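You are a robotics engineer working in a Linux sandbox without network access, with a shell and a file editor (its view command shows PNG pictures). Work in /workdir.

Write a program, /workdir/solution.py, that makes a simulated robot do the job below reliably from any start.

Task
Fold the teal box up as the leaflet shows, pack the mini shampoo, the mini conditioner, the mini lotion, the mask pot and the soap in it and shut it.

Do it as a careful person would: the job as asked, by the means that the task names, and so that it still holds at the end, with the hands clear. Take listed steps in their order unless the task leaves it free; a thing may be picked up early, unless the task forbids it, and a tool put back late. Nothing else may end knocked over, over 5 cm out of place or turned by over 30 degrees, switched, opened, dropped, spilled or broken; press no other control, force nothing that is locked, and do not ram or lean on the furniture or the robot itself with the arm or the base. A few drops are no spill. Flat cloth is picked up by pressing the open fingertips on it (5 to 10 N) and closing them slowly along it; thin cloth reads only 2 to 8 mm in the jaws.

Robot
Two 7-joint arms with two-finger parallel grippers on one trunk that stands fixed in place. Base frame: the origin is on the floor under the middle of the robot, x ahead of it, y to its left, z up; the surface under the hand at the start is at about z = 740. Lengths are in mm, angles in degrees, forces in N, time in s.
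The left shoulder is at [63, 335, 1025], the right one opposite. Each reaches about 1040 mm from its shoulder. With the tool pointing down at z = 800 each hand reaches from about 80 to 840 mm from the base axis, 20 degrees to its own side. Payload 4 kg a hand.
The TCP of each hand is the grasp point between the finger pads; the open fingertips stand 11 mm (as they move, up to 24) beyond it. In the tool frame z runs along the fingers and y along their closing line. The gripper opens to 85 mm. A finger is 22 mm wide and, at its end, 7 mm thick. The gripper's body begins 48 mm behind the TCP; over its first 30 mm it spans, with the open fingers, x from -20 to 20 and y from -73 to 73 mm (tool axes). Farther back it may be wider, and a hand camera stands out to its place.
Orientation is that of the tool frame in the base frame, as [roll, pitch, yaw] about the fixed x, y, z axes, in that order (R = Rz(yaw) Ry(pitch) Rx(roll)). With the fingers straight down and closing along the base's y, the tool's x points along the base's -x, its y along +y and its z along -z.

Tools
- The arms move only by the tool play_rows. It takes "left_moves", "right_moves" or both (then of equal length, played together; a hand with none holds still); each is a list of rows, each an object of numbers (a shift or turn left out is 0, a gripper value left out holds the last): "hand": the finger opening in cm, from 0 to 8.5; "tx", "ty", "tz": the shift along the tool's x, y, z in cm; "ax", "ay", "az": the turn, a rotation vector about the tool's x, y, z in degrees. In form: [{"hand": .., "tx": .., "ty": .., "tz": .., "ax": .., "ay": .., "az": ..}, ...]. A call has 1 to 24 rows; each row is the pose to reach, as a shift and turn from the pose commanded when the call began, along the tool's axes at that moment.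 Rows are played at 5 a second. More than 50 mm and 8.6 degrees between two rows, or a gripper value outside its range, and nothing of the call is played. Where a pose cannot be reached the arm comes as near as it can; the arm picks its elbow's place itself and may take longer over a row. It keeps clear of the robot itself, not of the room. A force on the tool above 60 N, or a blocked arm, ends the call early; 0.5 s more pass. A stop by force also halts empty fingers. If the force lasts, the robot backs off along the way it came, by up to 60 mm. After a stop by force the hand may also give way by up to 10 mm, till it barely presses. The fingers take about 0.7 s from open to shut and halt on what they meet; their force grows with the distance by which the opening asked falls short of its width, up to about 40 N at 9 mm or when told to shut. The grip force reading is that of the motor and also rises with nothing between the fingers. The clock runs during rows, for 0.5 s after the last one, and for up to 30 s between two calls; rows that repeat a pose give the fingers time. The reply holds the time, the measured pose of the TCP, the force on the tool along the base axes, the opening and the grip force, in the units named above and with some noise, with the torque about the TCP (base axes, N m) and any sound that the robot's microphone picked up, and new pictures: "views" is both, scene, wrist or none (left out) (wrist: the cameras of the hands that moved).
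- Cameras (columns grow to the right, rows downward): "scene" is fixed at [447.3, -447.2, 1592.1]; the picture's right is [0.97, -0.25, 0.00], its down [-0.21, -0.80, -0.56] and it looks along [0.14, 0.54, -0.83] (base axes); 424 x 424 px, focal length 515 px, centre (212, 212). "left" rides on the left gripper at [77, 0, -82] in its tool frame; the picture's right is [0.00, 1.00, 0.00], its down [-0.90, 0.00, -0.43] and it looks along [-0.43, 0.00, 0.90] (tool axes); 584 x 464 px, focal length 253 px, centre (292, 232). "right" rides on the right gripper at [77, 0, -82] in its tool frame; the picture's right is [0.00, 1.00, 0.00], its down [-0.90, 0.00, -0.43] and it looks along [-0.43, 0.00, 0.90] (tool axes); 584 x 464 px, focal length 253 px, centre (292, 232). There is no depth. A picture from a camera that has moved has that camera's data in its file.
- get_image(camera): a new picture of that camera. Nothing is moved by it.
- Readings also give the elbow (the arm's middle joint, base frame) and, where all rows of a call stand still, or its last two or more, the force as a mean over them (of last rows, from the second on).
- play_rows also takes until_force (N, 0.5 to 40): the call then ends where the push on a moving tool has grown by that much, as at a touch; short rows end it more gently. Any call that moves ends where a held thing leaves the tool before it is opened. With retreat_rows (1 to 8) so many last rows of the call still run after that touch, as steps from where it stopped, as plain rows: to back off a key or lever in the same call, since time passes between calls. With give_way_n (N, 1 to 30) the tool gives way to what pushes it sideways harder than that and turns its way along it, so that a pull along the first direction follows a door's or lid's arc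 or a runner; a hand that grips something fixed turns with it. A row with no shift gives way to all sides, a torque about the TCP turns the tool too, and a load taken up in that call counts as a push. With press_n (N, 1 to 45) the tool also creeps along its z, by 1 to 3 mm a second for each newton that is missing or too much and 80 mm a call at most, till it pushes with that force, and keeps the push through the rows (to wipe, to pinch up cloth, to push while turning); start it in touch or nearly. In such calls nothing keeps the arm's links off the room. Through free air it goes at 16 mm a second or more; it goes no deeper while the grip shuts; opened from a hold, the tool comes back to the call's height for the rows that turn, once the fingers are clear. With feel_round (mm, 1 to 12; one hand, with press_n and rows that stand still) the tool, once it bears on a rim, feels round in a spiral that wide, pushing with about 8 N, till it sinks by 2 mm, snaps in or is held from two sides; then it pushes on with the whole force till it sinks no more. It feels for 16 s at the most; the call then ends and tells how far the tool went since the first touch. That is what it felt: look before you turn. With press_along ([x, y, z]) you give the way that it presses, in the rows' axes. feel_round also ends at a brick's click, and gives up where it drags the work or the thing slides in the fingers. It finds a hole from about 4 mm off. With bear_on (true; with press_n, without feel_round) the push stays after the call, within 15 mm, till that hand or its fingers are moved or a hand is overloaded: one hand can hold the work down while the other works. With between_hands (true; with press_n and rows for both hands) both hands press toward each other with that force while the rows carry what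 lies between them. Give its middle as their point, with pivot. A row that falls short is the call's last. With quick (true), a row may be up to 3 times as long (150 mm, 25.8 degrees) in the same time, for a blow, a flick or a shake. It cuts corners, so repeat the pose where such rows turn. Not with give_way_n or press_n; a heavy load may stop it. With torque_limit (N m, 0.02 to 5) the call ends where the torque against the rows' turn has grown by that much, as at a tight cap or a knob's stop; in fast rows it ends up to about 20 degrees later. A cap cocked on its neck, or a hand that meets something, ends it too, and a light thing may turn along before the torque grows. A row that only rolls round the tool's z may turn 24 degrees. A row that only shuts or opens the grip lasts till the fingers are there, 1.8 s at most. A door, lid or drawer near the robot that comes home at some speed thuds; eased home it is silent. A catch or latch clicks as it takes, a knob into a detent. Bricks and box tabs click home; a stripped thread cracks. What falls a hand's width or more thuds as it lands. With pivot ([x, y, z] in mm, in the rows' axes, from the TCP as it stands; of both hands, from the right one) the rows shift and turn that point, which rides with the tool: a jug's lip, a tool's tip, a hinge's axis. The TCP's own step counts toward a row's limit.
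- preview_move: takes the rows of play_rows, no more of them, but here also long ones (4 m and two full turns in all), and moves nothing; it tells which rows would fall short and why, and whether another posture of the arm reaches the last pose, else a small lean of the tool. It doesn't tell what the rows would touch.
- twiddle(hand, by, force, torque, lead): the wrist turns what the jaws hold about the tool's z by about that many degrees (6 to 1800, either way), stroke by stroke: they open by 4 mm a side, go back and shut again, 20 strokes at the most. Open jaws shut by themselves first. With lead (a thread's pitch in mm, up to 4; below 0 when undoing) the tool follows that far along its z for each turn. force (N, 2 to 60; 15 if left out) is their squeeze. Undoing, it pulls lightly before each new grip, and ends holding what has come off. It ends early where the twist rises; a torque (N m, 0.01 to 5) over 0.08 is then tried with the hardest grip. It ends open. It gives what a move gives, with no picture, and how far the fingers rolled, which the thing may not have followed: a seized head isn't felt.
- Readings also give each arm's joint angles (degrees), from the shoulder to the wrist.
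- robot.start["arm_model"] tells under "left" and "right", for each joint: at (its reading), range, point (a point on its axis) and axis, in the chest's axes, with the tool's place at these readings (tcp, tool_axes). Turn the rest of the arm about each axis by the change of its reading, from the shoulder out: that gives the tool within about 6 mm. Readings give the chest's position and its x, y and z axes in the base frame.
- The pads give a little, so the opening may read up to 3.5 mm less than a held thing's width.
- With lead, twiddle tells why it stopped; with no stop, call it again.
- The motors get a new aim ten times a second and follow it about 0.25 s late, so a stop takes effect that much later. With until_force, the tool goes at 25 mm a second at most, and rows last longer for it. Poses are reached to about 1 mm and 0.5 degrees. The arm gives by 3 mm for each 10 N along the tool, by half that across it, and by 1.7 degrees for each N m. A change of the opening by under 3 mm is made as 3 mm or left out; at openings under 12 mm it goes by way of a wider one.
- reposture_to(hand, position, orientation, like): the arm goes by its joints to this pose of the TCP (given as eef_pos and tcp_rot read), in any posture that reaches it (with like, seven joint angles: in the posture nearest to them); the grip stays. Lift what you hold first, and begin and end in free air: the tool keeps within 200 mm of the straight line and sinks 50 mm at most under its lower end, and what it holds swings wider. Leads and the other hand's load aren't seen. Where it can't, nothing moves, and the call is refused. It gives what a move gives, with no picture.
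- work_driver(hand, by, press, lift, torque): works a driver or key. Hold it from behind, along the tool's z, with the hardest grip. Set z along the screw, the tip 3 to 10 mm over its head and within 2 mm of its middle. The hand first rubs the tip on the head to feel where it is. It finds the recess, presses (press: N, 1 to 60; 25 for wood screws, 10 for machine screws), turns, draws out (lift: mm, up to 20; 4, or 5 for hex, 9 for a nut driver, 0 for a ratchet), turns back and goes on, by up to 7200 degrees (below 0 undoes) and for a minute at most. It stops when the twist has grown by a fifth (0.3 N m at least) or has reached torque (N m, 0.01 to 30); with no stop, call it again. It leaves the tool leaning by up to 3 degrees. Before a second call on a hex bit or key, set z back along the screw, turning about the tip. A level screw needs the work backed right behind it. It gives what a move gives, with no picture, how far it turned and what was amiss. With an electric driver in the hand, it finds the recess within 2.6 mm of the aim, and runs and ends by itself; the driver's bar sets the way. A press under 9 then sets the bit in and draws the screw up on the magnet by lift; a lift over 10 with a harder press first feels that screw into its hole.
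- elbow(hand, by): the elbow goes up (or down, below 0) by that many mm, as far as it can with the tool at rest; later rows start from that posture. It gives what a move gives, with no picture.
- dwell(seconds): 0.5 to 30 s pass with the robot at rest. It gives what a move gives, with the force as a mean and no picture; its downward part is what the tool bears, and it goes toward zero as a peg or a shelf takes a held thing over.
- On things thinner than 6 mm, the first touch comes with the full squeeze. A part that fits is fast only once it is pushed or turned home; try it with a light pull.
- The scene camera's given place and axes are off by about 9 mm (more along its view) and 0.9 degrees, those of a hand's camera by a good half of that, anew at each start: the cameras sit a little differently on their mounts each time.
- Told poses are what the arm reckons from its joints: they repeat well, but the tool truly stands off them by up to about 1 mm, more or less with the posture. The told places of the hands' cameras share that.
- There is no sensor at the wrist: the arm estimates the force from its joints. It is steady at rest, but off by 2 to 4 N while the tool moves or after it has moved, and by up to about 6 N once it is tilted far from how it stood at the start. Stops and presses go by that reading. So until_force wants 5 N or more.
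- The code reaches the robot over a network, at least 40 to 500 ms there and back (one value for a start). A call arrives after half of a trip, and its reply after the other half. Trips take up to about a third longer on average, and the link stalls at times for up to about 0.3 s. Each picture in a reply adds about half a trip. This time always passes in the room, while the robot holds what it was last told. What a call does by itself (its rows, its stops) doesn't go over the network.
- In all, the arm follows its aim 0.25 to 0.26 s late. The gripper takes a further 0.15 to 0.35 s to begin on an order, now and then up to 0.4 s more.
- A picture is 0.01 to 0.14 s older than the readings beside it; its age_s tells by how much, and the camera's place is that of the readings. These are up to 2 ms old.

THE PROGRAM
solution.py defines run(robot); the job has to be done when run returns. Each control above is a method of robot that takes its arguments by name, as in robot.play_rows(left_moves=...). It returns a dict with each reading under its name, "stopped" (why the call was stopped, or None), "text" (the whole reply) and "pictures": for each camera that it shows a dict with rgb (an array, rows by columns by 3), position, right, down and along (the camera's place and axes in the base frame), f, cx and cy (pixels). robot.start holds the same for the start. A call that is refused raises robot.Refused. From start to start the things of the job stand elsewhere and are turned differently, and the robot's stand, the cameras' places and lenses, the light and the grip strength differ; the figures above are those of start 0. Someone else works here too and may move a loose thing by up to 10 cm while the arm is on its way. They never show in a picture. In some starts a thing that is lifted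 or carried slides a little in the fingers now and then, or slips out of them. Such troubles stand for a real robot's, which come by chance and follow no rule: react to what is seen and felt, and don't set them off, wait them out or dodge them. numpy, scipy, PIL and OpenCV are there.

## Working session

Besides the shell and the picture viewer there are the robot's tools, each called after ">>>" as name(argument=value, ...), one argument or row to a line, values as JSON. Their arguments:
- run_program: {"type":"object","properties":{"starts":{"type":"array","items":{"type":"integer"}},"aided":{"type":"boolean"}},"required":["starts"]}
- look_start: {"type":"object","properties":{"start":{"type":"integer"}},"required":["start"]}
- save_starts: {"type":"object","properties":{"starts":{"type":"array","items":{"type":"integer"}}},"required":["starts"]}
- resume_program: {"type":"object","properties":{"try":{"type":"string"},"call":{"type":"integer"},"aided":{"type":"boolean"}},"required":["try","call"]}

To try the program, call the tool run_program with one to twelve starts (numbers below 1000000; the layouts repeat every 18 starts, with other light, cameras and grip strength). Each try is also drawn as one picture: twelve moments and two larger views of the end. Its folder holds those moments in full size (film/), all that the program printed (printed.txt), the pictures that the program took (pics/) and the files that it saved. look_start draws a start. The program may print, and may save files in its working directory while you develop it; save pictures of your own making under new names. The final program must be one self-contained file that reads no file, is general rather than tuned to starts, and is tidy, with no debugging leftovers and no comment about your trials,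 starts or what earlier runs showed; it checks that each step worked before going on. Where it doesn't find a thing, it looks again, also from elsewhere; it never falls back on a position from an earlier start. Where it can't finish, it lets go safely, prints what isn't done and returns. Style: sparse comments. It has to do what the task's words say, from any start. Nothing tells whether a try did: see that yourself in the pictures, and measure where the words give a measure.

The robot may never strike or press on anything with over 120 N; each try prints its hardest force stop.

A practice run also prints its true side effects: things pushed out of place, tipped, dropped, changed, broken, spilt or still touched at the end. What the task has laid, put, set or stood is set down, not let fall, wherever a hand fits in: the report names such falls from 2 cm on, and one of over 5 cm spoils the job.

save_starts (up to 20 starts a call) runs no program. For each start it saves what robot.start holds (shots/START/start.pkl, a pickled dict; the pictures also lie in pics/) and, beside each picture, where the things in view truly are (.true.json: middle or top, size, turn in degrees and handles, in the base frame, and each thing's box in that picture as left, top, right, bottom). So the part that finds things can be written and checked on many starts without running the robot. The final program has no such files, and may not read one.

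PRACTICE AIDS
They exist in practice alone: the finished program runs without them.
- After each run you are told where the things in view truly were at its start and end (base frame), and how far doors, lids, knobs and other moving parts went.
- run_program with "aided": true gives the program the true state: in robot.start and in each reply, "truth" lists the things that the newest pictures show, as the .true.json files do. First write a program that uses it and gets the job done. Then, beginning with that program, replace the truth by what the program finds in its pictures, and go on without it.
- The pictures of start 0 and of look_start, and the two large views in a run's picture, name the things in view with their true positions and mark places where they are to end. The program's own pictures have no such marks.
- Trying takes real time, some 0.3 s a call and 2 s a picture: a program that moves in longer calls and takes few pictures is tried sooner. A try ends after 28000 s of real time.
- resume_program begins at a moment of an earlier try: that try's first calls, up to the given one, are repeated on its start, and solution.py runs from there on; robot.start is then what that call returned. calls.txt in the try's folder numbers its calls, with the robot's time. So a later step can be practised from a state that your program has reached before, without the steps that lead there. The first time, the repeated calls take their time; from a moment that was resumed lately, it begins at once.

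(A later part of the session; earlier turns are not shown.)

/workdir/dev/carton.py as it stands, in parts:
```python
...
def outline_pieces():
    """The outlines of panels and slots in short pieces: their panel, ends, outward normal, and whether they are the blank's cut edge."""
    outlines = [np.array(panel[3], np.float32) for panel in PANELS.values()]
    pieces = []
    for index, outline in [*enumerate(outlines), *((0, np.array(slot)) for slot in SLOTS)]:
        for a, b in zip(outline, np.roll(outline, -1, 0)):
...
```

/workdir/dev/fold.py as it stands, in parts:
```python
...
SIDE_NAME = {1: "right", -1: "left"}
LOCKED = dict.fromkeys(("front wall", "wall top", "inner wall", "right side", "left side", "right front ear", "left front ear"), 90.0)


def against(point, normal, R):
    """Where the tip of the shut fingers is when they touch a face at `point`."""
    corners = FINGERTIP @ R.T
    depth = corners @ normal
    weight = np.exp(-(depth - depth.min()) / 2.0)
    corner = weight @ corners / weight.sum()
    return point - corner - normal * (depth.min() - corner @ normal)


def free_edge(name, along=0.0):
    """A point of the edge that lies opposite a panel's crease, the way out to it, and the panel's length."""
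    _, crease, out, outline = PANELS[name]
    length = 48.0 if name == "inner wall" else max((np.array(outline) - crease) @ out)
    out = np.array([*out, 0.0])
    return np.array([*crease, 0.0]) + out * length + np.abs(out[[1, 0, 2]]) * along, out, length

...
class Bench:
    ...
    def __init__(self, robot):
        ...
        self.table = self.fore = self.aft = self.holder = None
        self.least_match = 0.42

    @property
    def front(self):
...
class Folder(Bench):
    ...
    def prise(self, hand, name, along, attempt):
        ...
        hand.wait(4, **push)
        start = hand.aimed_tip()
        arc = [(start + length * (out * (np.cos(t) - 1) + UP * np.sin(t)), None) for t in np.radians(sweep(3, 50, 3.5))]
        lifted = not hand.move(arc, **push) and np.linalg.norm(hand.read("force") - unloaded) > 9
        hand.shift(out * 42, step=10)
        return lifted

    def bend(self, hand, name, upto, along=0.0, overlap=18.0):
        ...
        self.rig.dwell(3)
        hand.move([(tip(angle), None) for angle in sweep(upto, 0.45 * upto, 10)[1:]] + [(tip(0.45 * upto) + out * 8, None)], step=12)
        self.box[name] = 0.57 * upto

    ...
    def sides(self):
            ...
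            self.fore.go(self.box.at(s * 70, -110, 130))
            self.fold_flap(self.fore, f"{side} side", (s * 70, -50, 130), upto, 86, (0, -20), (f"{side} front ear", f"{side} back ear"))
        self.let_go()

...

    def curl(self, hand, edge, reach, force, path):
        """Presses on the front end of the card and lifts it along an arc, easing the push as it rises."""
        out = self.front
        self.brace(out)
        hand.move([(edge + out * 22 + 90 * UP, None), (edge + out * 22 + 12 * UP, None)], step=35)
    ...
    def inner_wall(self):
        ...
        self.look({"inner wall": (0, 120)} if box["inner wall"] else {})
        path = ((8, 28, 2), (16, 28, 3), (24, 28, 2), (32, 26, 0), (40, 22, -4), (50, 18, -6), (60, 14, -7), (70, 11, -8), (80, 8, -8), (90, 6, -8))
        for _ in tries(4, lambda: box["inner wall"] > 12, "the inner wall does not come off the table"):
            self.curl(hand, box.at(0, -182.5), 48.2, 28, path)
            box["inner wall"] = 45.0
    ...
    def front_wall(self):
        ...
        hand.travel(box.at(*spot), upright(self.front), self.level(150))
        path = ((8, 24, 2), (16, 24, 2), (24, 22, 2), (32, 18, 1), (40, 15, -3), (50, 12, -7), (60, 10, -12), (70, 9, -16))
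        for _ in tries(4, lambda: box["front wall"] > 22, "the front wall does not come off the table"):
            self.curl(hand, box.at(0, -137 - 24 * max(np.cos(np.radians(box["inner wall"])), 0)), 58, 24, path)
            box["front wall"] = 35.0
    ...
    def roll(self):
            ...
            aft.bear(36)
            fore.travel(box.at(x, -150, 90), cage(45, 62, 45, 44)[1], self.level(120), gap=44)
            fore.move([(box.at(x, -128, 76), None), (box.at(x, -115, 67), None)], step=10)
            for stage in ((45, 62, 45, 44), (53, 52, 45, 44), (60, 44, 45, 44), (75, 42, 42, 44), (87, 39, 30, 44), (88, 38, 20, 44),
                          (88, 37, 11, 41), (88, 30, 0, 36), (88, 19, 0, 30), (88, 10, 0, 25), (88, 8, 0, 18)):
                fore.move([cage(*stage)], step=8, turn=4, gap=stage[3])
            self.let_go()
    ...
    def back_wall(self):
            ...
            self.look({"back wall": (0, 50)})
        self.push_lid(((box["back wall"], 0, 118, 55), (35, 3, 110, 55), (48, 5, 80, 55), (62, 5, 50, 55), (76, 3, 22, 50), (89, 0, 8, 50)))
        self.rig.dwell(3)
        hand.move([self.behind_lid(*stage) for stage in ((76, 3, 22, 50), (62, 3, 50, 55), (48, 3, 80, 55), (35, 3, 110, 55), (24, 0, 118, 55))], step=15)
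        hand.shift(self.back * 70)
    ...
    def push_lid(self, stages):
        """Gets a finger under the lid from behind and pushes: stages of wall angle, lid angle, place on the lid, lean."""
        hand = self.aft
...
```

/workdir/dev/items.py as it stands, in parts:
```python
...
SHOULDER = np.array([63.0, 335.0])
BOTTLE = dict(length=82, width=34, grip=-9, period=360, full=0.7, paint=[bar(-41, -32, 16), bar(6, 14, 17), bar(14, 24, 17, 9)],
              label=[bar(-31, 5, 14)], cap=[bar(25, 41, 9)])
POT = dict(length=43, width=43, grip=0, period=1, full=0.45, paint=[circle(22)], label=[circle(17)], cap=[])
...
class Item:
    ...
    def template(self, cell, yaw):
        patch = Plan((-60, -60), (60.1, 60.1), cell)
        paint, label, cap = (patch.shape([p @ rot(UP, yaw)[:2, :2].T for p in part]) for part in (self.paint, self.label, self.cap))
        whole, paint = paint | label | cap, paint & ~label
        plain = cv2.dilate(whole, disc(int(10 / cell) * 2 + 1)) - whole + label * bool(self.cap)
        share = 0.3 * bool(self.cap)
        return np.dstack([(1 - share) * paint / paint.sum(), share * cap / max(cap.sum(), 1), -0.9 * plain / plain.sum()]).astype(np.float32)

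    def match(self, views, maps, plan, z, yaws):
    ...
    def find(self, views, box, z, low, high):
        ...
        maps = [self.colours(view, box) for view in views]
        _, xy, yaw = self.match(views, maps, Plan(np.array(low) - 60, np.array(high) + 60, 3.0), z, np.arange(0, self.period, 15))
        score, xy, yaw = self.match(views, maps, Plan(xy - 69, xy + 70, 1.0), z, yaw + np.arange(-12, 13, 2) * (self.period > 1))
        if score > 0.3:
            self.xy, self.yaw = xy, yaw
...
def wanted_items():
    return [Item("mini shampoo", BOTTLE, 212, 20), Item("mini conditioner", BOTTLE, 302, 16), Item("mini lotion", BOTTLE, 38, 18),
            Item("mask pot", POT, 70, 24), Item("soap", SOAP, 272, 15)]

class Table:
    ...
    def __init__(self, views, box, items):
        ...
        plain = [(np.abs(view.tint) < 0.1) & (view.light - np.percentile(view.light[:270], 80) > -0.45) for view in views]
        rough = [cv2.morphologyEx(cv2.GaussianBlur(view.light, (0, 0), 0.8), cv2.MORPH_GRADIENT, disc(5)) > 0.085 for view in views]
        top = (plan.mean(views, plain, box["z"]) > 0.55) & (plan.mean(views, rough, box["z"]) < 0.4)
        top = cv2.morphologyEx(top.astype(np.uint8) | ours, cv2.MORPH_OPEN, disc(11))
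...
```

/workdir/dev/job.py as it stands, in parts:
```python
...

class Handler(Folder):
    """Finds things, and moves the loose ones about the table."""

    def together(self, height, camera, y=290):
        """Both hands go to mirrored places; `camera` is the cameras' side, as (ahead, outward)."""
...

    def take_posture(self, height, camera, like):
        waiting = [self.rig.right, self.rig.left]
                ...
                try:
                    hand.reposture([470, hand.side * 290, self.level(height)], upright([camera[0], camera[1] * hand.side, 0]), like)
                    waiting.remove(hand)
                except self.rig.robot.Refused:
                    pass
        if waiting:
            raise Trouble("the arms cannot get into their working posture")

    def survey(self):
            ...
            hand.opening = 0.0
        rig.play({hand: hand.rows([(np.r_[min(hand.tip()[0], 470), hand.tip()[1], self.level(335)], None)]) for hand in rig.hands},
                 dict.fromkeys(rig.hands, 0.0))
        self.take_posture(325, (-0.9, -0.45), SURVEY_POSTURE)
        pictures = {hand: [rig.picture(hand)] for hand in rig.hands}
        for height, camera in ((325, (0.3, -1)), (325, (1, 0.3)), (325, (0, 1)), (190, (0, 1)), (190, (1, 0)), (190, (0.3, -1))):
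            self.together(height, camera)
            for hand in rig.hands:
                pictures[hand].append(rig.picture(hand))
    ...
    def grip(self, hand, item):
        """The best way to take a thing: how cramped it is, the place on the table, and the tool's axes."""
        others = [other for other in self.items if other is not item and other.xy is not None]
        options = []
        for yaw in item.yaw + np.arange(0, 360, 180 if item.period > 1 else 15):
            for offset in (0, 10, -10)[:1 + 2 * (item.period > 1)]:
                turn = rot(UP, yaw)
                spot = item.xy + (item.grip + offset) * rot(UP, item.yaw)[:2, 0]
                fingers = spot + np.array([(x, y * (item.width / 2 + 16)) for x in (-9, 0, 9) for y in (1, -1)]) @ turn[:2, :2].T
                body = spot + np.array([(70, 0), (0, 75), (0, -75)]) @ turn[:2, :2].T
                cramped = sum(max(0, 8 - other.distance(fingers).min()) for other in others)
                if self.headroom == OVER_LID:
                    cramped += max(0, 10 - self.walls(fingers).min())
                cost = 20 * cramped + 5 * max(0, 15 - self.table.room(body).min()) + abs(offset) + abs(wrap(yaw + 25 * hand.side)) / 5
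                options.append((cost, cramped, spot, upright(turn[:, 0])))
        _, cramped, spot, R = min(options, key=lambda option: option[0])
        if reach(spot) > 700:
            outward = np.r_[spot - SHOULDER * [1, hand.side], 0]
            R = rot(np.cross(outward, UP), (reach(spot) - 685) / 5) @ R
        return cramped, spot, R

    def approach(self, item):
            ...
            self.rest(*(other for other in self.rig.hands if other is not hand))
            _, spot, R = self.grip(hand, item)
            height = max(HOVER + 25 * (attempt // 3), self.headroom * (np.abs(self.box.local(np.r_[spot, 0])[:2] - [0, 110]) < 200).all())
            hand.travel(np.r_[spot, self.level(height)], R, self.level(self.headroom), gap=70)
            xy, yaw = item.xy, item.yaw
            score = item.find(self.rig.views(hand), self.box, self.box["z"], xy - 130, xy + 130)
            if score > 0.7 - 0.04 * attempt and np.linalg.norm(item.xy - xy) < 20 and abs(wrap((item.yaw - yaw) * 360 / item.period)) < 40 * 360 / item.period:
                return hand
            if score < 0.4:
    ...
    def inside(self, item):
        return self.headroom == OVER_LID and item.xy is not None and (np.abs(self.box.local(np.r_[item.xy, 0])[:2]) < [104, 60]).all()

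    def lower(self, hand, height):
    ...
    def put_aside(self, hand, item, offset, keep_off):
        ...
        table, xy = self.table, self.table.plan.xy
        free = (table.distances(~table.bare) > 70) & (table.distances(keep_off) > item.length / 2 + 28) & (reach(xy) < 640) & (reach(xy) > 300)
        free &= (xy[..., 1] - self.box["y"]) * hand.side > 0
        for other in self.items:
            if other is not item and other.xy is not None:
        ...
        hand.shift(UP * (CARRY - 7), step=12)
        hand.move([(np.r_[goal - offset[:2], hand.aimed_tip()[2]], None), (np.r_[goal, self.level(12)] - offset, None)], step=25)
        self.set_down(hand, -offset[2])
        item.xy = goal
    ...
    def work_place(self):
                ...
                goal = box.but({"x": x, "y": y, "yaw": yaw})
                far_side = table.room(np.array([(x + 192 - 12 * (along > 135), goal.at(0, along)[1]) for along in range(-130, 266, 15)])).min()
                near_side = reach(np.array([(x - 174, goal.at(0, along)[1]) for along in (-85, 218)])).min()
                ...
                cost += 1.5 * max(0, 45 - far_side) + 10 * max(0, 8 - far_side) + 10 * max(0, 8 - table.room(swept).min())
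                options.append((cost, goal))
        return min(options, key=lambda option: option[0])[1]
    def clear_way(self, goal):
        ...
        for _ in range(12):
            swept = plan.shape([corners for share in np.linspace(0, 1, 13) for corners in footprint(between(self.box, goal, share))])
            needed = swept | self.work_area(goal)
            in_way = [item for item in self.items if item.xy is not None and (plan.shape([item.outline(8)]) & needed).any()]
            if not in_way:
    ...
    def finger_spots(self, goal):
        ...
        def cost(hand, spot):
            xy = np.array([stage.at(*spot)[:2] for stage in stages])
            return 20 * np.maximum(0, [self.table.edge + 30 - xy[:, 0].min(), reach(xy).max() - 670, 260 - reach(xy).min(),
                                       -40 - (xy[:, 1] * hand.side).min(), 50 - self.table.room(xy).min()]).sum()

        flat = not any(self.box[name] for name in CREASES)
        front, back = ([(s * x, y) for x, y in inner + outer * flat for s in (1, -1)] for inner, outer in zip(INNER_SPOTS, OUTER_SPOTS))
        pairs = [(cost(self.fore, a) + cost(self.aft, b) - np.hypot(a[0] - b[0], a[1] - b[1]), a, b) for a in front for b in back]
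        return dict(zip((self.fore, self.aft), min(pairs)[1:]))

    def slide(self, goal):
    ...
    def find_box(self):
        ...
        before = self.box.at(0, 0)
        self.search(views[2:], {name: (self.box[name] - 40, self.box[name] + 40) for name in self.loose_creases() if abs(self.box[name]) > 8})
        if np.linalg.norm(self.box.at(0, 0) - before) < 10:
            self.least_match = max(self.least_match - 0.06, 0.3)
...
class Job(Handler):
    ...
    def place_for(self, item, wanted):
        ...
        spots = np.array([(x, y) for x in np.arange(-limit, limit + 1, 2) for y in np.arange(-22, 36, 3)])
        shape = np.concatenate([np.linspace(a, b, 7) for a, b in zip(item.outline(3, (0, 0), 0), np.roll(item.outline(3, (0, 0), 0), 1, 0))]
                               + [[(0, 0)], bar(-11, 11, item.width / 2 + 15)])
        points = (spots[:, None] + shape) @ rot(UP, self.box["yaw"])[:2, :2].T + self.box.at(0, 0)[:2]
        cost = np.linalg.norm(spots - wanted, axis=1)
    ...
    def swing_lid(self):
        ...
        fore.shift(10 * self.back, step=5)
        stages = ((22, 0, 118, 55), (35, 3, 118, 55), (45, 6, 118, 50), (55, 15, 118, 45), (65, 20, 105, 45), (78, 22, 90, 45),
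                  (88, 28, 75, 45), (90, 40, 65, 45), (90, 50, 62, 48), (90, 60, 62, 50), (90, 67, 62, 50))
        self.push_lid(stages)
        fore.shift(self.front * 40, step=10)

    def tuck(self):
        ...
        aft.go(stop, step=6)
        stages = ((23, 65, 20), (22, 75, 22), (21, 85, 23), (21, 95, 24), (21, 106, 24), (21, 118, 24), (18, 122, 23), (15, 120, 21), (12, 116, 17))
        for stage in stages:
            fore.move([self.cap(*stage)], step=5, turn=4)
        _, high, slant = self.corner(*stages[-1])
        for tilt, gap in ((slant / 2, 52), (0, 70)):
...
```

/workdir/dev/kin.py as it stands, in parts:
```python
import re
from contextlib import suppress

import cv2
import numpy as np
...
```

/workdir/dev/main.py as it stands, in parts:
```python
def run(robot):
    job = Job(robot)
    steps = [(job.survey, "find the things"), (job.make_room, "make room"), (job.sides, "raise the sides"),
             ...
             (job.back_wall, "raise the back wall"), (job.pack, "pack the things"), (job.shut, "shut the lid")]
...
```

```bash
cd /workdir/dev; mkdir -p old/v64pre; cp kin.py rig.py carton.py see.py items.py fold.py job.py main.py old/v64pre/
cat > /tmp/e1.py <<'EOF'
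from ed import *
sub("see.py", (cut("see.py", "    def on_level", "    def fill"), ""),
 ('''                J[:, k] = ((view.project(box.but({name: box[name] + 0.01}).points(flat, panel)) - pixels) * normal).sum(1) / 0.01
''', '''                nudged = box.but({name: box[name] + 0.01}).points(flat, panel)
                J[:, k] = ((view.project(nudged) - pixels) * normal).sum(1) / 0.01
'''),
 ('''        return np.array([sample(np.where(view.clear.reshape(view.clear.shape + (1,) * (image.ndim - 2)), image, np.nan).astype(np.float32),
                                self.pixels(view, z)) for view, image in zip(views, images)])
''', '''        cleared = [np.where(view.clear.T, image.T, np.nan).T.astype(np.float32, order="C") for view, image in zip(views, images)]
        return np.array([sample(image, self.pixels(view, z)) for view, image in zip(views, cleared)])
'''),
 ('''    return [np.c_[panel[3], np.zeros(len(panel[3]))] @ R.T + t for panel, (R, t) in zip(PANELS.values(), box.placings().values())]
''', '''    return [np.array(PANELS[name][3]) @ R.T[:2] + t for name, (R, t) in box.placings().items()]
'''))
sub("rig.py", ('''        self.rig.last = self.rig.robot.reposture_to(hand=self.name, position=position.tolist(), orientation=orientation.tolist(), like=like)
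''', '''        self.rig.last = self.rig.robot.reposture_to(hand=self.name, position=position.tolist(),
                                                    orientation=orientation.tolist(), like=like)
'''))
sub("carton.py", ('''    """The outlines of panels and slots in short pieces: their panel, ends, outward normal, and whether they are the blank's cut edge."""''',
 '''    """The outlines of panels and slots in short pieces: panel, ends, outward normal, and whether it is a cut edge."""'''))
sub("items.py", ('''        return np.dstack([(1 - share) * paint / paint.sum(), share * cap / max(cap.sum(), 1), -0.9 * plain / plain.sum()]).astype(np.float32)
''', '''        weights = [(1 - share) * paint / paint.sum(), share * cap / max(cap.sum(), 1), -0.9 * plain / plain.sum()]
        return np.dstack(weights).astype(np.float32)
'''),
 ('''        _, xy, yaw = self.match(views, maps, Plan(np.array(low) - 60, np.array(high) + 60, 3.0), z, np.arange(0, self.period, 15))
        score, xy, yaw = self.match(views, maps, Plan(xy - 69, xy + 70, 1.0), z, yaw + np.arange(-12, 13, 2) * (self.period > 1))
''', '''        coarse = Plan(np.array(low) - 60, np.array(high) + 60, 3.0)
        _, xy, yaw = self.match(views, maps, coarse, z, np.arange(0, self.period, 15))
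        yaws = yaw + np.arange(-12, 13, 2) * (self.period > 1)
        score, xy, yaw = self.match(views, maps, Plan(xy - 69, xy + 70, 1.0), z, yaws)
'''),
 ('''        paint, label, cap = (patch.shape([p @ rot(UP, yaw)[:2, :2].T for p in part]) for part in (self.paint, self.label, self.cap))
''', '''        turn = rot(UP, yaw)[:2, :2]
        paint, label, cap = (patch.shape([shape @ turn.T for shape in part]) for part in (self.paint, self.label, self.cap))
'''),
 ('''        rough = [cv2.morphologyEx(cv2.GaussianBlur(view.light, (0, 0), 0.8), cv2.MORPH_GRADIENT, disc(5)) > 0.085 for view in views]
''', '''        smooth = [cv2.GaussianBlur(view.light, (0, 0), 0.8) for view in views]
        rough = [cv2.morphologyEx(light, cv2.MORPH_GRADIENT, disc(5)) > 0.085 for light in smooth]
'''),
 ('''BOTTLE = dict(length=82, width=34, grip=-9, period=360, full=0.7, paint=[bar(-41, -32, 16), bar(6, 14, 17), bar(14, 24, 17, 9)],
              label=''', '''BOTTLE = dict(length=82, width=34, grip=-9, period=360, full=0.7,
              paint=[bar(-41, -32, 16), bar(6, 14, 17), bar(14, 24, 17, 9)], label='''),
 ('''    return [Item("mini shampoo", BOTTLE, 212, 20), Item("mini conditioner", BOTTLE, 302, 16), Item("mini lotion", BOTTLE, 38, 18),
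            Item("mask pot", POT, 70, 24), Item("soap", SOAP, 272, 15)]''',
  '''    return [Item("mini shampoo", BOTTLE, 212, 20), Item("mini conditioner", BOTTLE, 302, 16),
            Item("mini lotion", BOTTLE, 38, 18), Item("mask pot", POT, 70, 24), Item("soap", SOAP, 272, 15)]'''))
sub("fold.py",
 ('''LOCKED = dict.fromkeys(("front wall", "wall top", "inner wall", "right side", "left side", "right front ear", "left front ear"), 90.0)
''', '''LOCKED = dict.fromkeys(("front wall", "wall top", "inner wall", "right side", "left side",
                        "right front ear", "left front ear"), 90.0)
# The fingertip's arc under a wall: degrees, push (N), extra height (mm).
INNER_CURL = ((8, 28, 2), (16, 28, 3), (24, 28, 2), (32, 26, 0), (40, 22, -4),
              (50, 18, -6), (60, 14, -7), (70, 11, -8), (80, 8, -8), (90, 6, -8))
FRONT_CURL = ((8, 24, 2), (16, 24, 2), (24, 22, 2), (32, 18, 1), (40, 15, -3), (50, 12, -7), (60, 10, -12), (70, 9, -16))
# The fingers round the front wall: its angle, their height on it, their lean, their opening.
ROLL = ((45, 62, 45, 44), (53, 52, 45, 44), (60, 44, 45, 44), (75, 42, 42, 44), (87, 39, 30, 44), (88, 38, 20, 44),
        (88, 37, 11, 41), (88, 30, 0, 36), (88, 19, 0, 30), (88, 10, 0, 25), (88, 8, 0, 18))
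# A finger behind the lid: the back wall's angle, the lid's angle, its height on the lid, its lean.
WALL_UP = ((35, 3, 110, 55), (48, 5, 80, 55), (62, 5, 50, 55), (76, 3, 22, 50), (89, 0, 8, 50))
WALL_BACK = ((76, 3, 22, 50), (62, 3, 50, 55), (48, 3, 80, 55), (35, 3, 110, 55), (24, 0, 118, 55))
LID_OVER = ((22, 0, 118, 55), (35, 3, 118, 55), (45, 6, 118, 50), (55, 15, 118, 45), (65, 20, 105, 45), (78, 22, 90, 45),
            (88, 28, 75, 45), (90, 40, 65, 45), (90, 50, 62, 48), (90, 60, 62, 50), (90, 67, 62, 50))
# The fingers on the lid's corner: how far the lid stands open, the flap's angle, the place on the flap.
TUCK = ((23, 65, 20), (22, 75, 22), (21, 85, 23), (21, 95, 24), (21, 106, 24), (21, 118, 24),
        (18, 122, 23), (15, 120, 21), (12, 116, 17))
'''),
 ('''        hand.move([(tip(angle), None) for angle in sweep(upto, 0.45 * upto, 10)[1:]] + [(tip(0.45 * upto) + out * 8, None)], step=12)
''', '''        back = [tip(angle) for angle in sweep(upto, 0.45 * upto, 10)[1:]]
        hand.move([(point, None) for point in back + [back[-1] + out * 8]], step=12)
'''),
 ('''            self.fold_flap(self.fore, f"{side} side", (s * 70, -50, 130), upto, 86, (0, -20), (f"{side} front ear", f"{side} back ear"))
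''', '''            ears = f"{side} front ear", f"{side} back ear"
            self.fold_flap(self.fore, f"{side} side", (s * 70, -50, 130), upto, 86, (0, -20), ears)
'''),
 ('''        start = hand.aimed_tip()
        way = [(start - out * (reach * (1 - np.cos(np.radians(angle))) + (push - force) / 1.8) + UP * (reach * np.sin(np.radians(angle)) + rise), None)
               for angle, push, rise in path]
        hand.move(way, step=3.0)
''', '''        angle, push, rise = np.array(path, float).T[..., None]
        inward = radius * (1 - np.cos(np.radians(angle))) + (push - force) / 1.8
        arc = hand.aimed_tip() - out * inward + UP * (radius * np.sin(np.radians(angle)) + rise)
        hand.move([(point, None) for point in arc], step=3.0)
'''),
 ("def curl(self, hand, edge, reach, force, path):", "def curl(self, hand, edge, radius, path):"),
 ('''        out = self.front
        self.brace(out)''', '''        out, force = self.front, path[0][1]
        self.brace(out)'''),
 ('''        path = ((8, 28, 2), (16, 28, 3), (24, 28, 2), (32, 26, 0), (40, 22, -4), (50, 18, -6), (60, 14, -7), (70, 11, -8), (80, 8, -8), (90, 6, -8))
''', ""),
 ("48.2, 28, path)", "48.2, INNER_CURL)"),
 ('''        path = ((8, 24, 2), (16, 24, 2), (24, 22, 2), (32, 18, 1), (40, 15, -3), (50, 12, -7), (60, 10, -12), (70, 9, -16))
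''', ""),
 ("58, 24, path)", "58, FRONT_CURL)"),
 ('''            for stage in ((45, 62, 45, 44), (53, 52, 45, 44), (60, 44, 45, 44), (75, 42, 42, 44), (87, 39, 30, 44), (88, 38, 20, 44),
                          (88, 37, 11, 41), (88, 30, 0, 36), (88, 19, 0, 30), (88, 10, 0, 25), (88, 8, 0, 18)):
''', '''            for stage in ROLL:
'''),
 ("cage(45, 62, 45, 44)[1]", "cage(*ROLL[0])[1]"),
 ('''(box["back wall"], 0, 118, 55), (35, 3, 110, 55), (48, 5, 80, 55), (62, 5, 50, 55), (76, 3, 22, 50), (89, 0, 8, 50)))''',
  '''(box["back wall"], 0, 118, 55), *WALL_UP))'''),
 ('''((76, 3, 22, 50), (62, 3, 50, 55), (48, 3, 80, 55), (35, 3, 110, 55), (24, 0, 118, 55))], step=15)''', '''WALL_BACK], step=15)'''),
 ('''"""Gets a finger under the lid from behind and pushes: stages of wall angle, lid angle, place on the lid, lean."""''',
  '''"""Gets a finger under the lid from behind and pushes it through the stages."""'''),
 ("        self.least_match = 0.42\n", "        self.least_match = 0.42\n        self.lookouts = cycle((290, 360, 240, 325))\n"))
sub("kin.py", ("from contextlib import suppress\n", "from contextlib import suppress\nfrom itertools import cycle\n"))
sub("job.py",
 ('''                try:
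                    hand.reposture([470, hand.side * 290, self.level(height)], upright([camera[0], camera[1] * hand.side, 0]), like)
                    waiting.remove(hand)
                except self.rig.robot.Refused:
                    pass
''', '''                with suppress(self.rig.robot.Refused):
                    hand.reposture(*self.mirror_pose(hand, height, camera), like)
                    waiting.remove(hand)
'''),
 (cut("job.py", "    def together", "    def take_posture"), '''    def mirror_pose(self, hand, height, camera, y=290):
        """A pose that mirrors the other hand's; `camera` is the camera's side, as (ahead, outward)."""
        return np.array([470, hand.side * y, self.level(height)]), upright([camera[0], camera[1] * hand.side, 0])

    def together(self, *place):
        self.rig.play({hand: hand.rows([self.mirror_pose(hand, *place)] * 2) for hand in self.rig.hands})

'''),
 ('''        rig.play({hand: hand.rows([(np.r_[min(hand.tip()[0], 470), hand.tip()[1], self.level(335)], None)]) for hand in rig.hands},
                 dict.fromkeys(rig.hands, 0.0))
''', '''        raised = {hand: np.r_[min(hand.tip()[0], 470), hand.tip()[1], self.level(335)] for hand in rig.hands}
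        rig.play({hand: hand.rows([(tip, None)]) for hand, tip in raised.items()}, dict.fromkeys(rig.hands, 0.0))
'''),
 ('''        for height, camera in ((325, (0.3, -1)), (325, (1, 0.3)), (325, (0, 1)), (190, (0, 1)), (190, (1, 0)), (190, (0.3, -1))):
            self.together(height, camera)
''', '''        y = next(self.lookouts)
        for height, *camera in ((325, 0.3, -1), (325, 1, 0.3), (325, 0, 1), (190, 0, 1), (190, 1, 0), (190, 0.3, -1)):
            self.together(height, camera, y)
'''),
 ('''                fingers = spot + np.array([(x, y * (item.width / 2 + 16)) for x in (-9, 0, 9) for y in (1, -1)]) @ turn[:2, :2].T
                body = spot + np.array([(70, 0), (0, 75), (0, -75)]) @ turn[:2, :2].T
''', '''                fingers = spot + pads @ turn[:2, :2].T
                body = spot + np.array([(70, 0), (0, 75), (0, -75)]) @ turn[:2, :2].T
'''),
 ('''        others = [other for other in self.items if other is not item and other.xy is not None]
        options = []
''', '''        others = [other for other in self.items if other is not item and other.xy is not None]
        pads = np.array([(x, y * (item.width / 2 + 16)) for x in (-9, 0, 9) for y in (1, -1)])
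        options = []
'''),
 ('''                cost = 20 * cramped + 5 * max(0, 15 - self.table.room(body).min()) + abs(offset) + abs(wrap(yaw + 25 * hand.side)) / 5
                options.append((cost, cramped, spot, upright(turn[:, 0])))
        _, cramped, spot, R = min(options, key=lambda option: option[0])
''', '''                cost = 20 * cramped + 5 * max(0, 15 - self.table.room(body).min())
                options.append((cost + abs(offset) + abs(wrap(yaw + 25 * hand.side)) / 5, spot, upright(turn[:, 0])))
        _, spot, R = min(options, key=lambda option: option[0])
'''),
 ("        return cramped, spot, R\n", "        return spot, R\n"),
 ('''"""The best way to take a thing: how cramped it is, the place on the table, and the tool's axes."""''',
  '''"""The best way to take a thing: the place on the table, and the tool's axes."""'''),
 ('''            _, spot, R = self.grip(hand, item)
            height = max(HOVER + 25 * (attempt // 3), self.headroom * (np.abs(self.box.local(np.r_[spot, 0])[:2] - [0, 110]) < 200).all())
''', '''            spot, R = self.grip(hand, item)
            by_box = (np.abs(self.box.local(np.r_[spot, 0])[:2] - [0, 110]) < 200).all()
            height = max(HOVER + 25 * (attempt // 3), self.headroom * by_box)
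'''),
 ('''            if score > 0.7 - 0.04 * attempt and np.linalg.norm(item.xy - xy) < 20 and abs(wrap((item.yaw - yaw) * 360 / item.period)) < 40 * 360 / item.period:
''', '''            turned = abs(wrap((item.yaw - yaw) * 360 / item.period)) * item.period / 360
            if score > 0.7 - 0.04 * attempt and np.linalg.norm(item.xy - xy) < 20 and turned < 40:
'''),
 ('''            _, spot, R = self.grip(hand, item)
            inside''', '''            spot, R = self.grip(hand, item)
            inside'''),
 ('''        return self.headroom == OVER_LID and item.xy is not None and (np.abs(self.box.local(np.r_[item.xy, 0])[:2]) < [104, 60]).all()
''', '''        if self.headroom == HOVER or item.xy is None:
            return False
        return (np.abs(self.box.local(np.r_[item.xy, 0])[:2]) < [104, 60]).all()
'''),
 ('''        free = (table.distances(~table.bare) > 70) & (table.distances(keep_off) > item.length / 2 + 28) & (reach(xy) < 640) & (reach(xy) > 300)
        free &= (xy[..., 1] - self.box["y"]) * hand.side > 0
''', '''        free = (table.distances(~table.bare) > 70) & (table.distances(keep_off) > item.length / 2 + 28)
        free &= (reach(xy) < 640) & (reach(xy) > 300) & ((xy[..., 1] - self.box["y"]) * hand.side > 0)
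'''),
 ('''        hand.move([(np.r_[goal - offset[:2], hand.aimed_tip()[2]], None), (np.r_[goal, self.level(12)] - offset, None)], step=25)
''', '''        over = np.r_[goal - offset[:2], hand.aimed_tip()[2]]
        hand.move([(over, None), (np.r_[goal, self.level(12)] - offset, None)], step=25)
'''),
 (cut("job.py", "                far_side = table.room", "                options.append((cost, goal))"),
  '''                far_edge = [(x + 192 - 12 * (along > 135), goal.at(0, along)[1]) for along in range(-130, 266, 15)]
                far_side = table.room(np.array(far_edge)).min()
                near_side = reach(np.array([(x - 174, goal.at(0, along)[1]) for along in (-85, 218)])).min()
                on_way = table.room(np.concatenate(swept(box, goal, (0.2, 0.4, 0.6, 0.8)))).min()
                cost = abs(x - 450) * (1 + 2 * (x > 510)) + abs(y - middle) + 25 * (x < table.edge + 150)
                cost += 15 * max(0, 252 - near_side) + 1.5 * max(0, 45 - far_side)
                cost += 10 * max(0, 8 - far_side) + 10 * max(0, 8 - on_way)
'''),
 ('''            swept = plan.shape([corners for share in np.linspace(0, 1, 13) for corners in footprint(between(self.box, goal, share))])
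            needed = swept | self.work_area(goal)
''', '''            needed = plan.shape(swept(self.box, goal, np.linspace(0, 1, 13))) | self.work_area(goal)
'''),
 ('''class Handler(Folder):''', '''def swept(start, end, shares):
    return [outline for share in shares for outline in footprint(between(start, end, share))]


class Handler(Folder):'''),
 ('''            return 20 * np.maximum(0, [self.table.edge + 30 - xy[:, 0].min(), reach(xy).max() - 670, 260 - reach(xy).min(),
                                       -40 - (xy[:, 1] * hand.side).min(), 50 - self.table.room(xy).min()]).sum()
''', '''            return 20 * np.maximum(0, [self.table.edge + 30 - xy[:, 0].min(), reach(xy).max() - 670, 260 - reach(xy).min(),
                                       -40 - (xy[:, 1] * hand.side).min(), 50 - self.table.room(xy).min()]).sum()
'''),
 ('''        front, back = ([(s * x, y) for x, y in inner + outer * flat for s in (1, -1)] for inner, outer in zip(INNER_SPOTS, OUTER_SPOTS))
        pairs = [(cost(self.fore, a) + cost(self.aft, b) - np.hypot(a[0] - b[0], a[1] - b[1]), a, b) for a in front for b in back]
''', '''        front, back = ([(s * x, y) for x, y in inner + outer * flat for s in (1, -1)]
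                       for inner, outer in zip(INNER_SPOTS, OUTER_SPOTS))
        pairs = [(cost(self.fore, a) + cost(self.aft, b) - np.hypot(*np.subtract(a, b)), a, b) for a in front for b in back]
'''),
 ('''        self.search(views[2:], {name: (self.box[name] - 40, self.box[name] + 40) for name in self.loose_creases() if abs(self.box[name]) > 8})
''', '''        bent = [name for name in self.loose_creases() if abs(self.box[name]) > 8]
        self.search(views[2:], {name: (self.box[name] - 40, self.box[name] + 40) for name in bent})
'''),
 ('''        shape = np.concatenate([np.linspace(a, b, 7) for a, b in zip(item.outline(3, (0, 0), 0), np.roll(item.outline(3, (0, 0), 0), 1, 0))]
                               + [[(0, 0)], bar(-11, 11, item.width / 2 + 15)])
''', '''        corners = item.outline(3, (0, 0), 0)
        rim = np.linspace(corners, np.roll(corners, 1, 0), 7).reshape(-1, 2)
        shape = np.concatenate([rim, [(0, 0)], bar(-11, 11, item.width / 2 + 15)])
'''),
 (cut("job.py", "        stages = ((22, 0, 118, 55)", "        fore.shift(self.front * 40"), "        self.push_lid(LID_OVER)\n"),
 (cut("job.py", "        stages = ((23, 65, 20)", "            fore.move([self.cap(*stage)]"), "        for stage in TUCK:\n"),
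 ("self.corner(*stages[-1])", "self.corner(*TUCK[-1])"))
sub("main.py", (cut("main.py", "    steps = [", "    for index"), '''    steps = [(job.survey, "find the things"), (job.make_room, "make room"), (job.sides, "raise the sides"),
             (job.back_ears, "turn in the back ears"), (job.front_ears, "turn in the front ears"),
             (job.inner_wall, "crease the inner wall"), (job.front_wall, "raise the front wall"),
             (job.roll, "lock the front wall"), (job.lid_flaps, "fold the lid's flaps"),
             (job.back_wall, "raise the back wall"), (job.pack, "pack the things"), (job.shut, "shut the lid")]
'''))
EOF
cp /tmp/e1.py e1.py; python3 e1.py && awk 'length>128 {print FILENAME":"FNR": "length": "$0}' kin.py rig.py carton.py see.py items.py fold.py job.py main.py; ./mk.sh kin.py rig.py carton.py see.py items.py fold.py job.py main.py; cat replay.py | head -60; ls ../runs/063*3 | head -30
```

```text
see.py:187: 129:         cleared = [np.where(view.clear.T, image.T, np.nan).T.astype(np.float32, order="C") for view, image in zip(views, images)]
from off import *
def load(path):
    S=pickle.load(open(path,'rb')); views=[]
    for p,cv in S['pics']:
        cam=Camera.__new__(Camera); vars(cam).update(cv)
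        views.append(View({**p,'rgb':cv2.imdecode(p['rgb'],1)},cam))
    return S,views
def draw(view,*boxes):
    im=np.clip(view.rgb*200,0,255).astype(np.uint8); im[np.isnan(view.teal),2]=150
    for box,col in zip(boxes,((255,0,0),(255,255,0))):
        r=(view.render(box)>0.5).astype(np.uint8)
        im[cv2.morphologyEx(r,cv2.MORPH_GRADIENT,np.ones((2,2),np.uint8))>0]=col
    return im
if __name__=='__main__':
    ims=[]
    for a in sys.argv[1:]:
        run,n=a.split(':'); S,views=load(glob.glob('/workdir/runs/%s/looks/%04d_*.pkl'%(run,int(n)))[0])
        ims+=[draw(v,Carton(S['true'] or S['box'])) for v in views[:2]]
    while len(ims)%min(3,len(ims)): ims.append(ims[0]*0)
    n=min(3,len(ims)); cv2.imwrite('/workdir/pics/v.png',np.vstack([np.hstack(ims[k:k+n]) for k in range(0,len(ims),n)])[...,::-1])
../runs/063_start13:
calls.txt
film
film.png
log.txt
looks
pics
printed.txt
solution.py
state_back_ears.pkl
state_back_wall.pkl
state_end.pkl
state_front_ears.pkl
state_front_wall.pkl
state_inner_wall.pkl
state_lid_flaps.pkl
state_make_room.pkl
state_pack.pkl
state_roll.pkl
state_shut.pkl
state_sides.pkl

../runs/063_start3:
calls.txt
film
film.png
log.txt
looks
pics
printed.txt
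```

```bash
cd /workdir/dev; python3 - <<'EOF'
from ed import *
sub("see.py", ('''        cleared = [np.where(view.clear.T, image.T, np.nan).T.astype(np.float32, order="C") for view, image in zip(views, images)]
        return np.array([sample(image, self.pixels(view, z)) for view, image in zip(views, cleared)])
''', '''        cleared = [np.where(view.clear.T, image.T, np.nan).T for view, image in zip(views, images)]
        return np.array([sample(image.astype(np.float32, order="C"), self.pixels(view, z)) for view, image in zip(views, cleared)])
'''))
sub("see.py", (cut("see.py", "    def layers", "    def cells"), '''    def layer(self, view, image, z):
        image = image.astype(np.float32)
        image[~view.clear] = np.nan
        return sample(image, view.project(np.dstack([self.xy, np.full(self.xy.shape[:2], z)])))

    def mean(self, views, images, z):
        seen = np.array([self.layer(view, image, z) for view, image in zip(views, images)])
        return (np.nansum(seen, 0) / np.maximum(np.isfinite(seen).sum(0), 1)).astype(np.float32)

'''), (cut("see.py", "    def pixels(self, view, z)", "    def layers"), ""))
EOF
grep -n "layers\|\.pixels(" *.py | grep -v "^e1\|^x" | head; ./mk.sh kin.py rig.py carton.py see.py items.py fold.py job.py main.py; cat off.py | head -20
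cat > /tmp/t.py <<'EOF'
import sys; sys.path.insert(0,'/workdir/dev')
from replay import *
import time
for f in sorted(glob.glob('/workdir/runs/063_start3/looks/*find.pkl'))[:3]:
    S,views=load(f)
    name,z,low,high=S['what']
    it=[i for i in wanted_items() if i.name==name][0]
    print(name,it.find(views,Carton(S['box']),z,low,high),it.xy,S['T'][name]['centre'])
b=Carton(S['box']); print(footprint(b)[0], footprint(b)[5])
EOF
python3 /tmp/t.py
```

```text
see.py:65:        return self.pixels(self.ahead(points, mount))
see.py:77:        cv2.fillPoly(canvas, [np.int32((self.pixels(ahead) * 2 + 0.5) * 8)], value, cv2.LINE_8, 3)
import json,glob,sys,time,pickle,os
for f in "kin.py rig.py carton.py see.py items.py fold.py job.py".split(): exec(open('/workdir/dev/'+f).read())
np.set_printoptions(precision=0, suppress=True, linewidth=200)
def pic(path):
    j=json.load(open(path[:-3]+'json')); j['rgb']=cv2.imread(path)[...,::-1].copy(); return j
def survey(d):
    files=[f for f in sorted(glob.glob(d+'/pics/*.png')) if '000_' not in f and 'scene' not in f][:14]
    P={h:[pic(f) for f in files if h in os.path.basename(f)] for h in ('left','right')}
    cams={h:Camera(P[h]) for h in P}
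    views=[View(p,cams[h]) for h in P for p in P[h]]
    box=flat_blank(0,0,0,740.); search_box(box,views,np.arange(0,360,3))
    fit(box,views,dict(x=20,y=20,yaw=5),(16,10,6,3,2,2),list(cams.values()))
    its=wanted_items(); sc=[it.find(views,box,740,(150,-700),(900,700)) for it in its]
    return views,box,its,sc
if __name__=='__main__':
    mos=[]
    for d in sys.argv[1:]:
        views,box,its,sc=survey(d); tb=Table(views,box,its); plan=tb.plan
        print(d,[round(box[k]) for k in ('x','y','yaw')],np.array(sc)*100,tb.edge)
        im=np.clip(plan.mean(views,[v.rgb for v in views],740)*190,0,255).astype(np.uint8); im[tb.taken,0]=255; im[~tb.taken&~tb.bare,2]=160
mask pot 1.0945212 [376. 291.] [378.0, 289.0, 751.0]
soap 0.97249 [ 410. -379.] [411.0, -378.0, 750.0]
mini shampoo 0.9762013 [649. 283.] [650.0, 284.0, 750.0]
[[335. 144. 742.]
 [337.  -9. 742.]
 [570.  -7. 742.]
 [568. 146. 742.]] [[ 342.  -48.  774.]
 [ 343. -158.  866.]
 [ 567. -156.  866.]
 [ 566.  -46.  774.]]
```

>>> run_program(
  starts=[100,101,102,103,104,105,106,107,108,109,110,113],
  aided=false,
)

```text
start 100: the program ran to its end; ended at 912 s after 522 calls; force stops 0; side effects: none; picture: runs/064_start100/film.png
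truly, at the start (base frame, mm): teal box middle [371.0, 102.0, 741.0], turned 171.0 degrees; mini shampoo middle [636.0, 476.0, 750.0], turned -95.0 degrees; teal box inside top [371.0, 100.0, 743.0], turned 171.0 degrees; mini conditioner middle [581.0, 378.0, 750.0], turned 10.0 degrees; mini lotion middle [467.0, -278.0, 750.0], turned 34.0 degrees; mask pot middle [338.0, 432.0, 751.0], turned -65.0 degrees; soap middle [286.0, -272.0, 750.0], turned 126.0 degrees; teal box left back ear middle [494.0, -22.0, 741.0], turned to 0.0 degrees (shut 90.0, open 0.0); teal box left lid wing middle [467.0, -120.0, 741.0], turned to 0.0 degrees (shut 90.0, open 0.0); teal box back wall middle [354.0, 1.0, 741.0], turned to -0.0 degrees (shut 90.0, open 0.0); teal box left side middle [511.0, 78.0, 741.0], turned to 0.0 degrees (shut 90.0, open 0.0); teal box lid middle [338.0, -95.0, 741.0], turned to 0.0 degrees (shut 90.0, open 0.0); teal box lid flap middle [323.0, -186.0, 741.0], turned to 0.0 degrees (shut 90.0, open 0.0); teal box left front ear middle [528.0, 179.0, 741.0], turned to -0.0 degrees (shut 90.0, open 0.0); teal box inner wall middle [397.0, 259.0, 741.0], turned to -0.0 degrees (shut 90.0, open 0.0); leaflet middle [735.0, 82.0, 873.0], turned -99.0 degrees
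truly, at the end (base frame, mm): teal box inside top [452.0, 79.0, 743.0], turned 179.0 degrees; teal box wall top middle [453.0, 154.0, 793.0], turned to 88.2 degrees (shut 90.0, open 0.0); teal box front wall middle [453.0, 158.0, 767.0], turned to 89.4 degrees (shut 90.0, open 0.0); teal box lid flap middle [453.0, 146.0, 769.0], turned to 86.5 degrees (shut 90.0, open 0.0); teal box lid middle [451.0, 74.0, 791.0], turned to 93.2 degrees (shut 90.0, open 0.0); teal box right lid wing middle [340.0, 79.0, 772.0], turned to 91.7 degrees (shut 90.0, open 0.0); teal box right side middle [335.0, 83.0, 767.0], turned to 89.4 degrees (shut 90.0, open 0.0); teal box left lid wing middle [564.0, 75.0, 772.0], turned to 89.7 degrees (shut 90.0, open 0.0); teal box left side middle [568.0, 79.0, 767.0], turned to 89.4 degrees (shut 90.0, open 0.0); teal box back wall middle [450.0, 3.0, 767.0], turned to 87.6 degrees (shut 90.0, open 0.0); leaflet middle [763.0, 125.0, 873.0], turned -99.0 degrees
truly, parts that move: teal box left back ear turns from 90 (shut) to 0 (open) degrees: 0 at the start, -69.3 to 155.8 on the way, 89.5 at the end; teal box left lid wing turns from 90 (shut) to 0 (open) degrees: 0 at the start, 0 to 159 on the way, 89.7 at the end; teal box back wall turns from 90 (shut) to 0 (open) degrees: -0 at the start, -0.2 to 90.5 on the way, 87.6 at the end; teal box left side turns from 90 (shut) to 0 (open) degrees: 0 at the start, 0 to 158.2 on the way, 89.4 at the end; teal box lid turns from 90 (shut) to 0 (open) degrees: 0 at the start, -0.2 to 93.2 on the way, 93.2 at the end; teal box lid flap turns from 90 (shut) to 0 (open) degrees: 0 at the start, 0 to 112.4 on the way, 86.5 at the end; teal box left front ear turns from 90 (shut) to 0 (open)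 degrees: -0 at the start, -69.3 to 159.9 on the way, 89.6 at the end; teal box inner wall turns from 90 (shut) to 0 (open) degrees: -0 at the start, -0 to 137 on the way, 91 at the end
The box is folded, packed and shut.

start 101: the program ran to its end; ended at 1036 s after 599 calls; force stops 0; side effects: none; picture: runs/064_start101/film.png
truly, at the start (base frame, mm): teal box middle [548.0, 80.0, 741.0], turned 54.0 degrees; mini shampoo middle [696.0, 312.0, 750.0], turned -26.0 degrees; teal box inside top [547.0, 81.0, 743.0], turned 54.0 degrees; mini conditioner middle [758.0, 440.0, 750.0], turned -31.0 degrees; mini lotion middle [409.0, -190.0, 750.0], turned -81.0 degrees; mask pot middle [493.0, 452.0, 751.0], turned -177.0 degrees; soap middle [592.0, -185.0, 750.0], turned 112.0 degrees; teal box right lid wing middle [463.0, 306.0, 741.0], turned to 0.0 degrees (shut 90.0, open 0.0); teal box left back ear middle [382.0, 26.0, 741.0], turned to 0.0 degrees (shut 90.0, open 0.0); teal box left side middle [464.0, -35.0, 741.0], turned to 0.0 degrees (shut 90.0, open 0.0); teal box right back ear middle [551.0, 254.0, 741.0], turned to 0.0 degrees (shut 90.0, open 0.0); teal box left lid wing middle [307.0, 94.0, 741.0], turned to 0.0 degrees (shut 90.0, open 0.0); teal box left front ear middle [546.0, -95.0, 741.0], turned to -0.0 degrees (shut 90.0, open 0.0); teal box right side middle [633.0, 194.0, 741.0], turned to 0.0 degrees (shut 90.0, open 0.0); teal box lid middle [388.0, 198.0, 741.0], turned to -0.0 degrees (shut 90.0, open 0.0); teal box back wall middle [466.0, 141.0, 741.0], turned to -0.0 degrees (shut 90.0, open 0.0)
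truly, at the end (base frame, mm): teal box inside top [460.0, -88.0, 743.0], turned -1.0 degrees; teal box wall top middle [459.0, -163.0, 793.0], turned to 88.5 degrees (shut 90.0, open 0.0); teal box front wall middle [459.0, -166.0, 767.0], turned to 89.4 degrees (shut 90.0, open 0.0); teal box lid flap middle [459.0, -155.0, 770.0], turned to 86.8 degrees (shut 90.0, open 0.0); teal box lid middle [460.0, -82.0, 792.0], turned to 92.9 degrees (shut 90.0, open 0.0); teal box left lid wing middle [348.0, -84.0, 772.0], turned to 91.4 degrees (shut 90.0, open 0.0); teal box left side middle [343.0, -88.0, 767.0], turned to 89.3 degrees (shut 90.0, open 0.0); teal box right lid wing middle [572.0, -86.0, 772.0], turned to 88.9 degrees (shut 90.0, open 0.0); teal box right side middle [576.0, -90.0, 767.0], turned to 89.3 degrees (shut 90.0, open 0.0); teal box back wall middle [460.0, -12.0, 767.0], turned to 87.6 degrees (shut 90.0, open 0.0)
truly, parts that move: teal box right lid wing turns from 90 (shut) to 0 (open) degrees: 0 at the start, 0 to 156.8 on the way, 88.9 at the end; teal box left back ear turns from 90 (shut) to 0 (open) degrees: 0 at the start, -78.2 to 154.6 on the way, 89.4 at the end; teal box left side turns from 90 (shut) to 0 (open) degrees: 0 at the start, -0.4 to 160.9 on the way, 89.3 at the end; teal box right back ear turns from 90 (shut) to 0 (open) degrees: 0 at the start, -69.2 to 157.4 on the way, 89.5 at the end; teal box left lid wing turns from 90 (shut) to 0 (open) degrees: 0 at the start, -0.4 to 161.3 on the way, 91.4 at the end; teal box left front ear turns from 90 (shut) to 0 (open) degrees: -0 at the start, -78.2 to 157.6 on the way, 89.6 at the end; teal box right side turns from 90 (shut) to 0 (open) degrees: 0 at the start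, 0 to 158.2 on the way, 89.3 at the end; teal box lid turns from 90 (shut) to 0 (open) degrees: -0 at the start, -3.1 to 92.9 on the way, 92.9 at the end
The box is folded, packed and shut.

start 102: the program ran to its end; ended at 955 s after 562 calls; force stops 0; side effects: none; picture: runs/064_start102/film.png
truly, at the start (base frame, mm): teal box middle [437.0, 0.0, 741.0], turned 149.0 degrees; mini shampoo middle [307.0, 234.0, 750.0], turned 142.0 degrees; teal box inside top [436.0, -1.0, 743.0], turned 149.0 degrees; mini conditioner middle [617.0, 217.0, 750.0], turned 96.0 degrees; mini lotion middle [511.0, -378.0, 750.0], turned 35.0 degrees; mask pot middle [565.0, 330.0, 751.0], turned 119.0 degrees; soap middle [495.0, -499.0, 750.0], turned -100.0 degrees; teal box inner wall middle [518.0, 137.0, 741.0], turned to -0.0 degrees (shut 90.0, open 0.0); teal box wall top middle [504.0, 113.0, 741.0], turned to -0.0 degrees (shut 90.0, open 0.0); teal box front wall middle [489.0, 88.0, 741.0], turned to -0.0 degrees (shut 90.0, open 0.0); teal box left back ear middle [507.0, -160.0, 741.0], turned to 0.0 degrees (shut 90.0, open 0.0); teal box left lid wing middle [446.0, -241.0, 741.0], turned to 0.0 degrees (shut 90.0, open 0.0); teal box right front ear middle [367.0, 161.0, 741.0], turned to -0.0 degrees (shut 90.0, open 0.0); teal box left side middle [559.0, -72.0, 741.0], turned to 0.0 degrees (shut 90.0, open 0.0); teal box back wall middle [384.0, -88.0, 741.0], turned to -0.0 degrees (shut 90.0, open 0.0); teal box lid middle [335.0, -171.0, 741.0], turned to -0.0 degrees (shut 90.0, open 0.0)
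truly, at the end (base frame, mm): teal box middle [456.0, 80.0, 741.0], turned 179.0 degrees; teal box inside top [456.0, 78.0, 743.0], turned 179.0 degrees; teal box wall top middle [457.0, 153.0, 793.0], turned to 88.0 degrees (shut 90.0, open 0.0); teal box front wall middle [457.0, 157.0, 767.0], turned to 89.4 degrees (shut 90.0, open 0.0); teal box lid flap middle [457.0, 145.0, 769.0], turned to 86.5 degrees (shut 90.0, open 0.0); teal box lid middle [456.0, 73.0, 791.0], turned to 93.2 degrees (shut 90.0, open 0.0); teal box right side middle [339.0, 82.0, 767.0], turned to 89.4 degrees (shut 90.0, open 0.0); teal box left lid wing middle [568.0, 74.0, 772.0], turned to 89.4 degrees (shut 90.0, open 0.0); teal box left side middle [573.0, 78.0, 767.0], turned to 89.4 degrees (shut 90.0, open 0.0); teal box back wall middle [455.0, 2.0, 767.0], turned to 87.6 degrees (shut 90.0, open 0.0)
truly, parts that move: teal box inner wall turns from 90 (shut) to 0 (open) degrees: -0 at the start, -0 to 138.7 on the way, 91.2 at the end; teal box wall top turns from 90 (shut) to 0 (open) degrees: -0 at the start, -0.2 to 89.7 on the way, 88 at the end; teal box front wall turns from 90 (shut) to 0 (open) degrees: -0 at the start, -0.2 to 90.6 on the way, 89.4 at the end; teal box left back ear turns from 90 (shut) to 0 (open) degrees: 0 at the start, -68.7 to 157.7 on the way, 89.5 at the end; teal box left lid wing turns from 90 (shut) to 0 (open) degrees: 0 at the start, 0 to 157.6 on the way, 89.4 at the end; teal box right front ear turns from 90 (shut) to 0 (open) degrees: -0 at the start, -71.6 to 162.2 on the way, 89.6 at the end; teal box left side turns from 90 (shut) to 0 (open) degrees: 0 at the start, 0 to 158.1 on the way, 89.4 at the end; teal box back wall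 turns from 90 (shut) to 0 (open) degrees: -0 at the start, -0.2 to 90.5 on the way, 87.6 at the end
The box is folded, packed and shut.

start 103: the program ran to its end; ended at 890 s after 540 calls; force stops 0; side effects: none; picture: runs/064_start103/film.png
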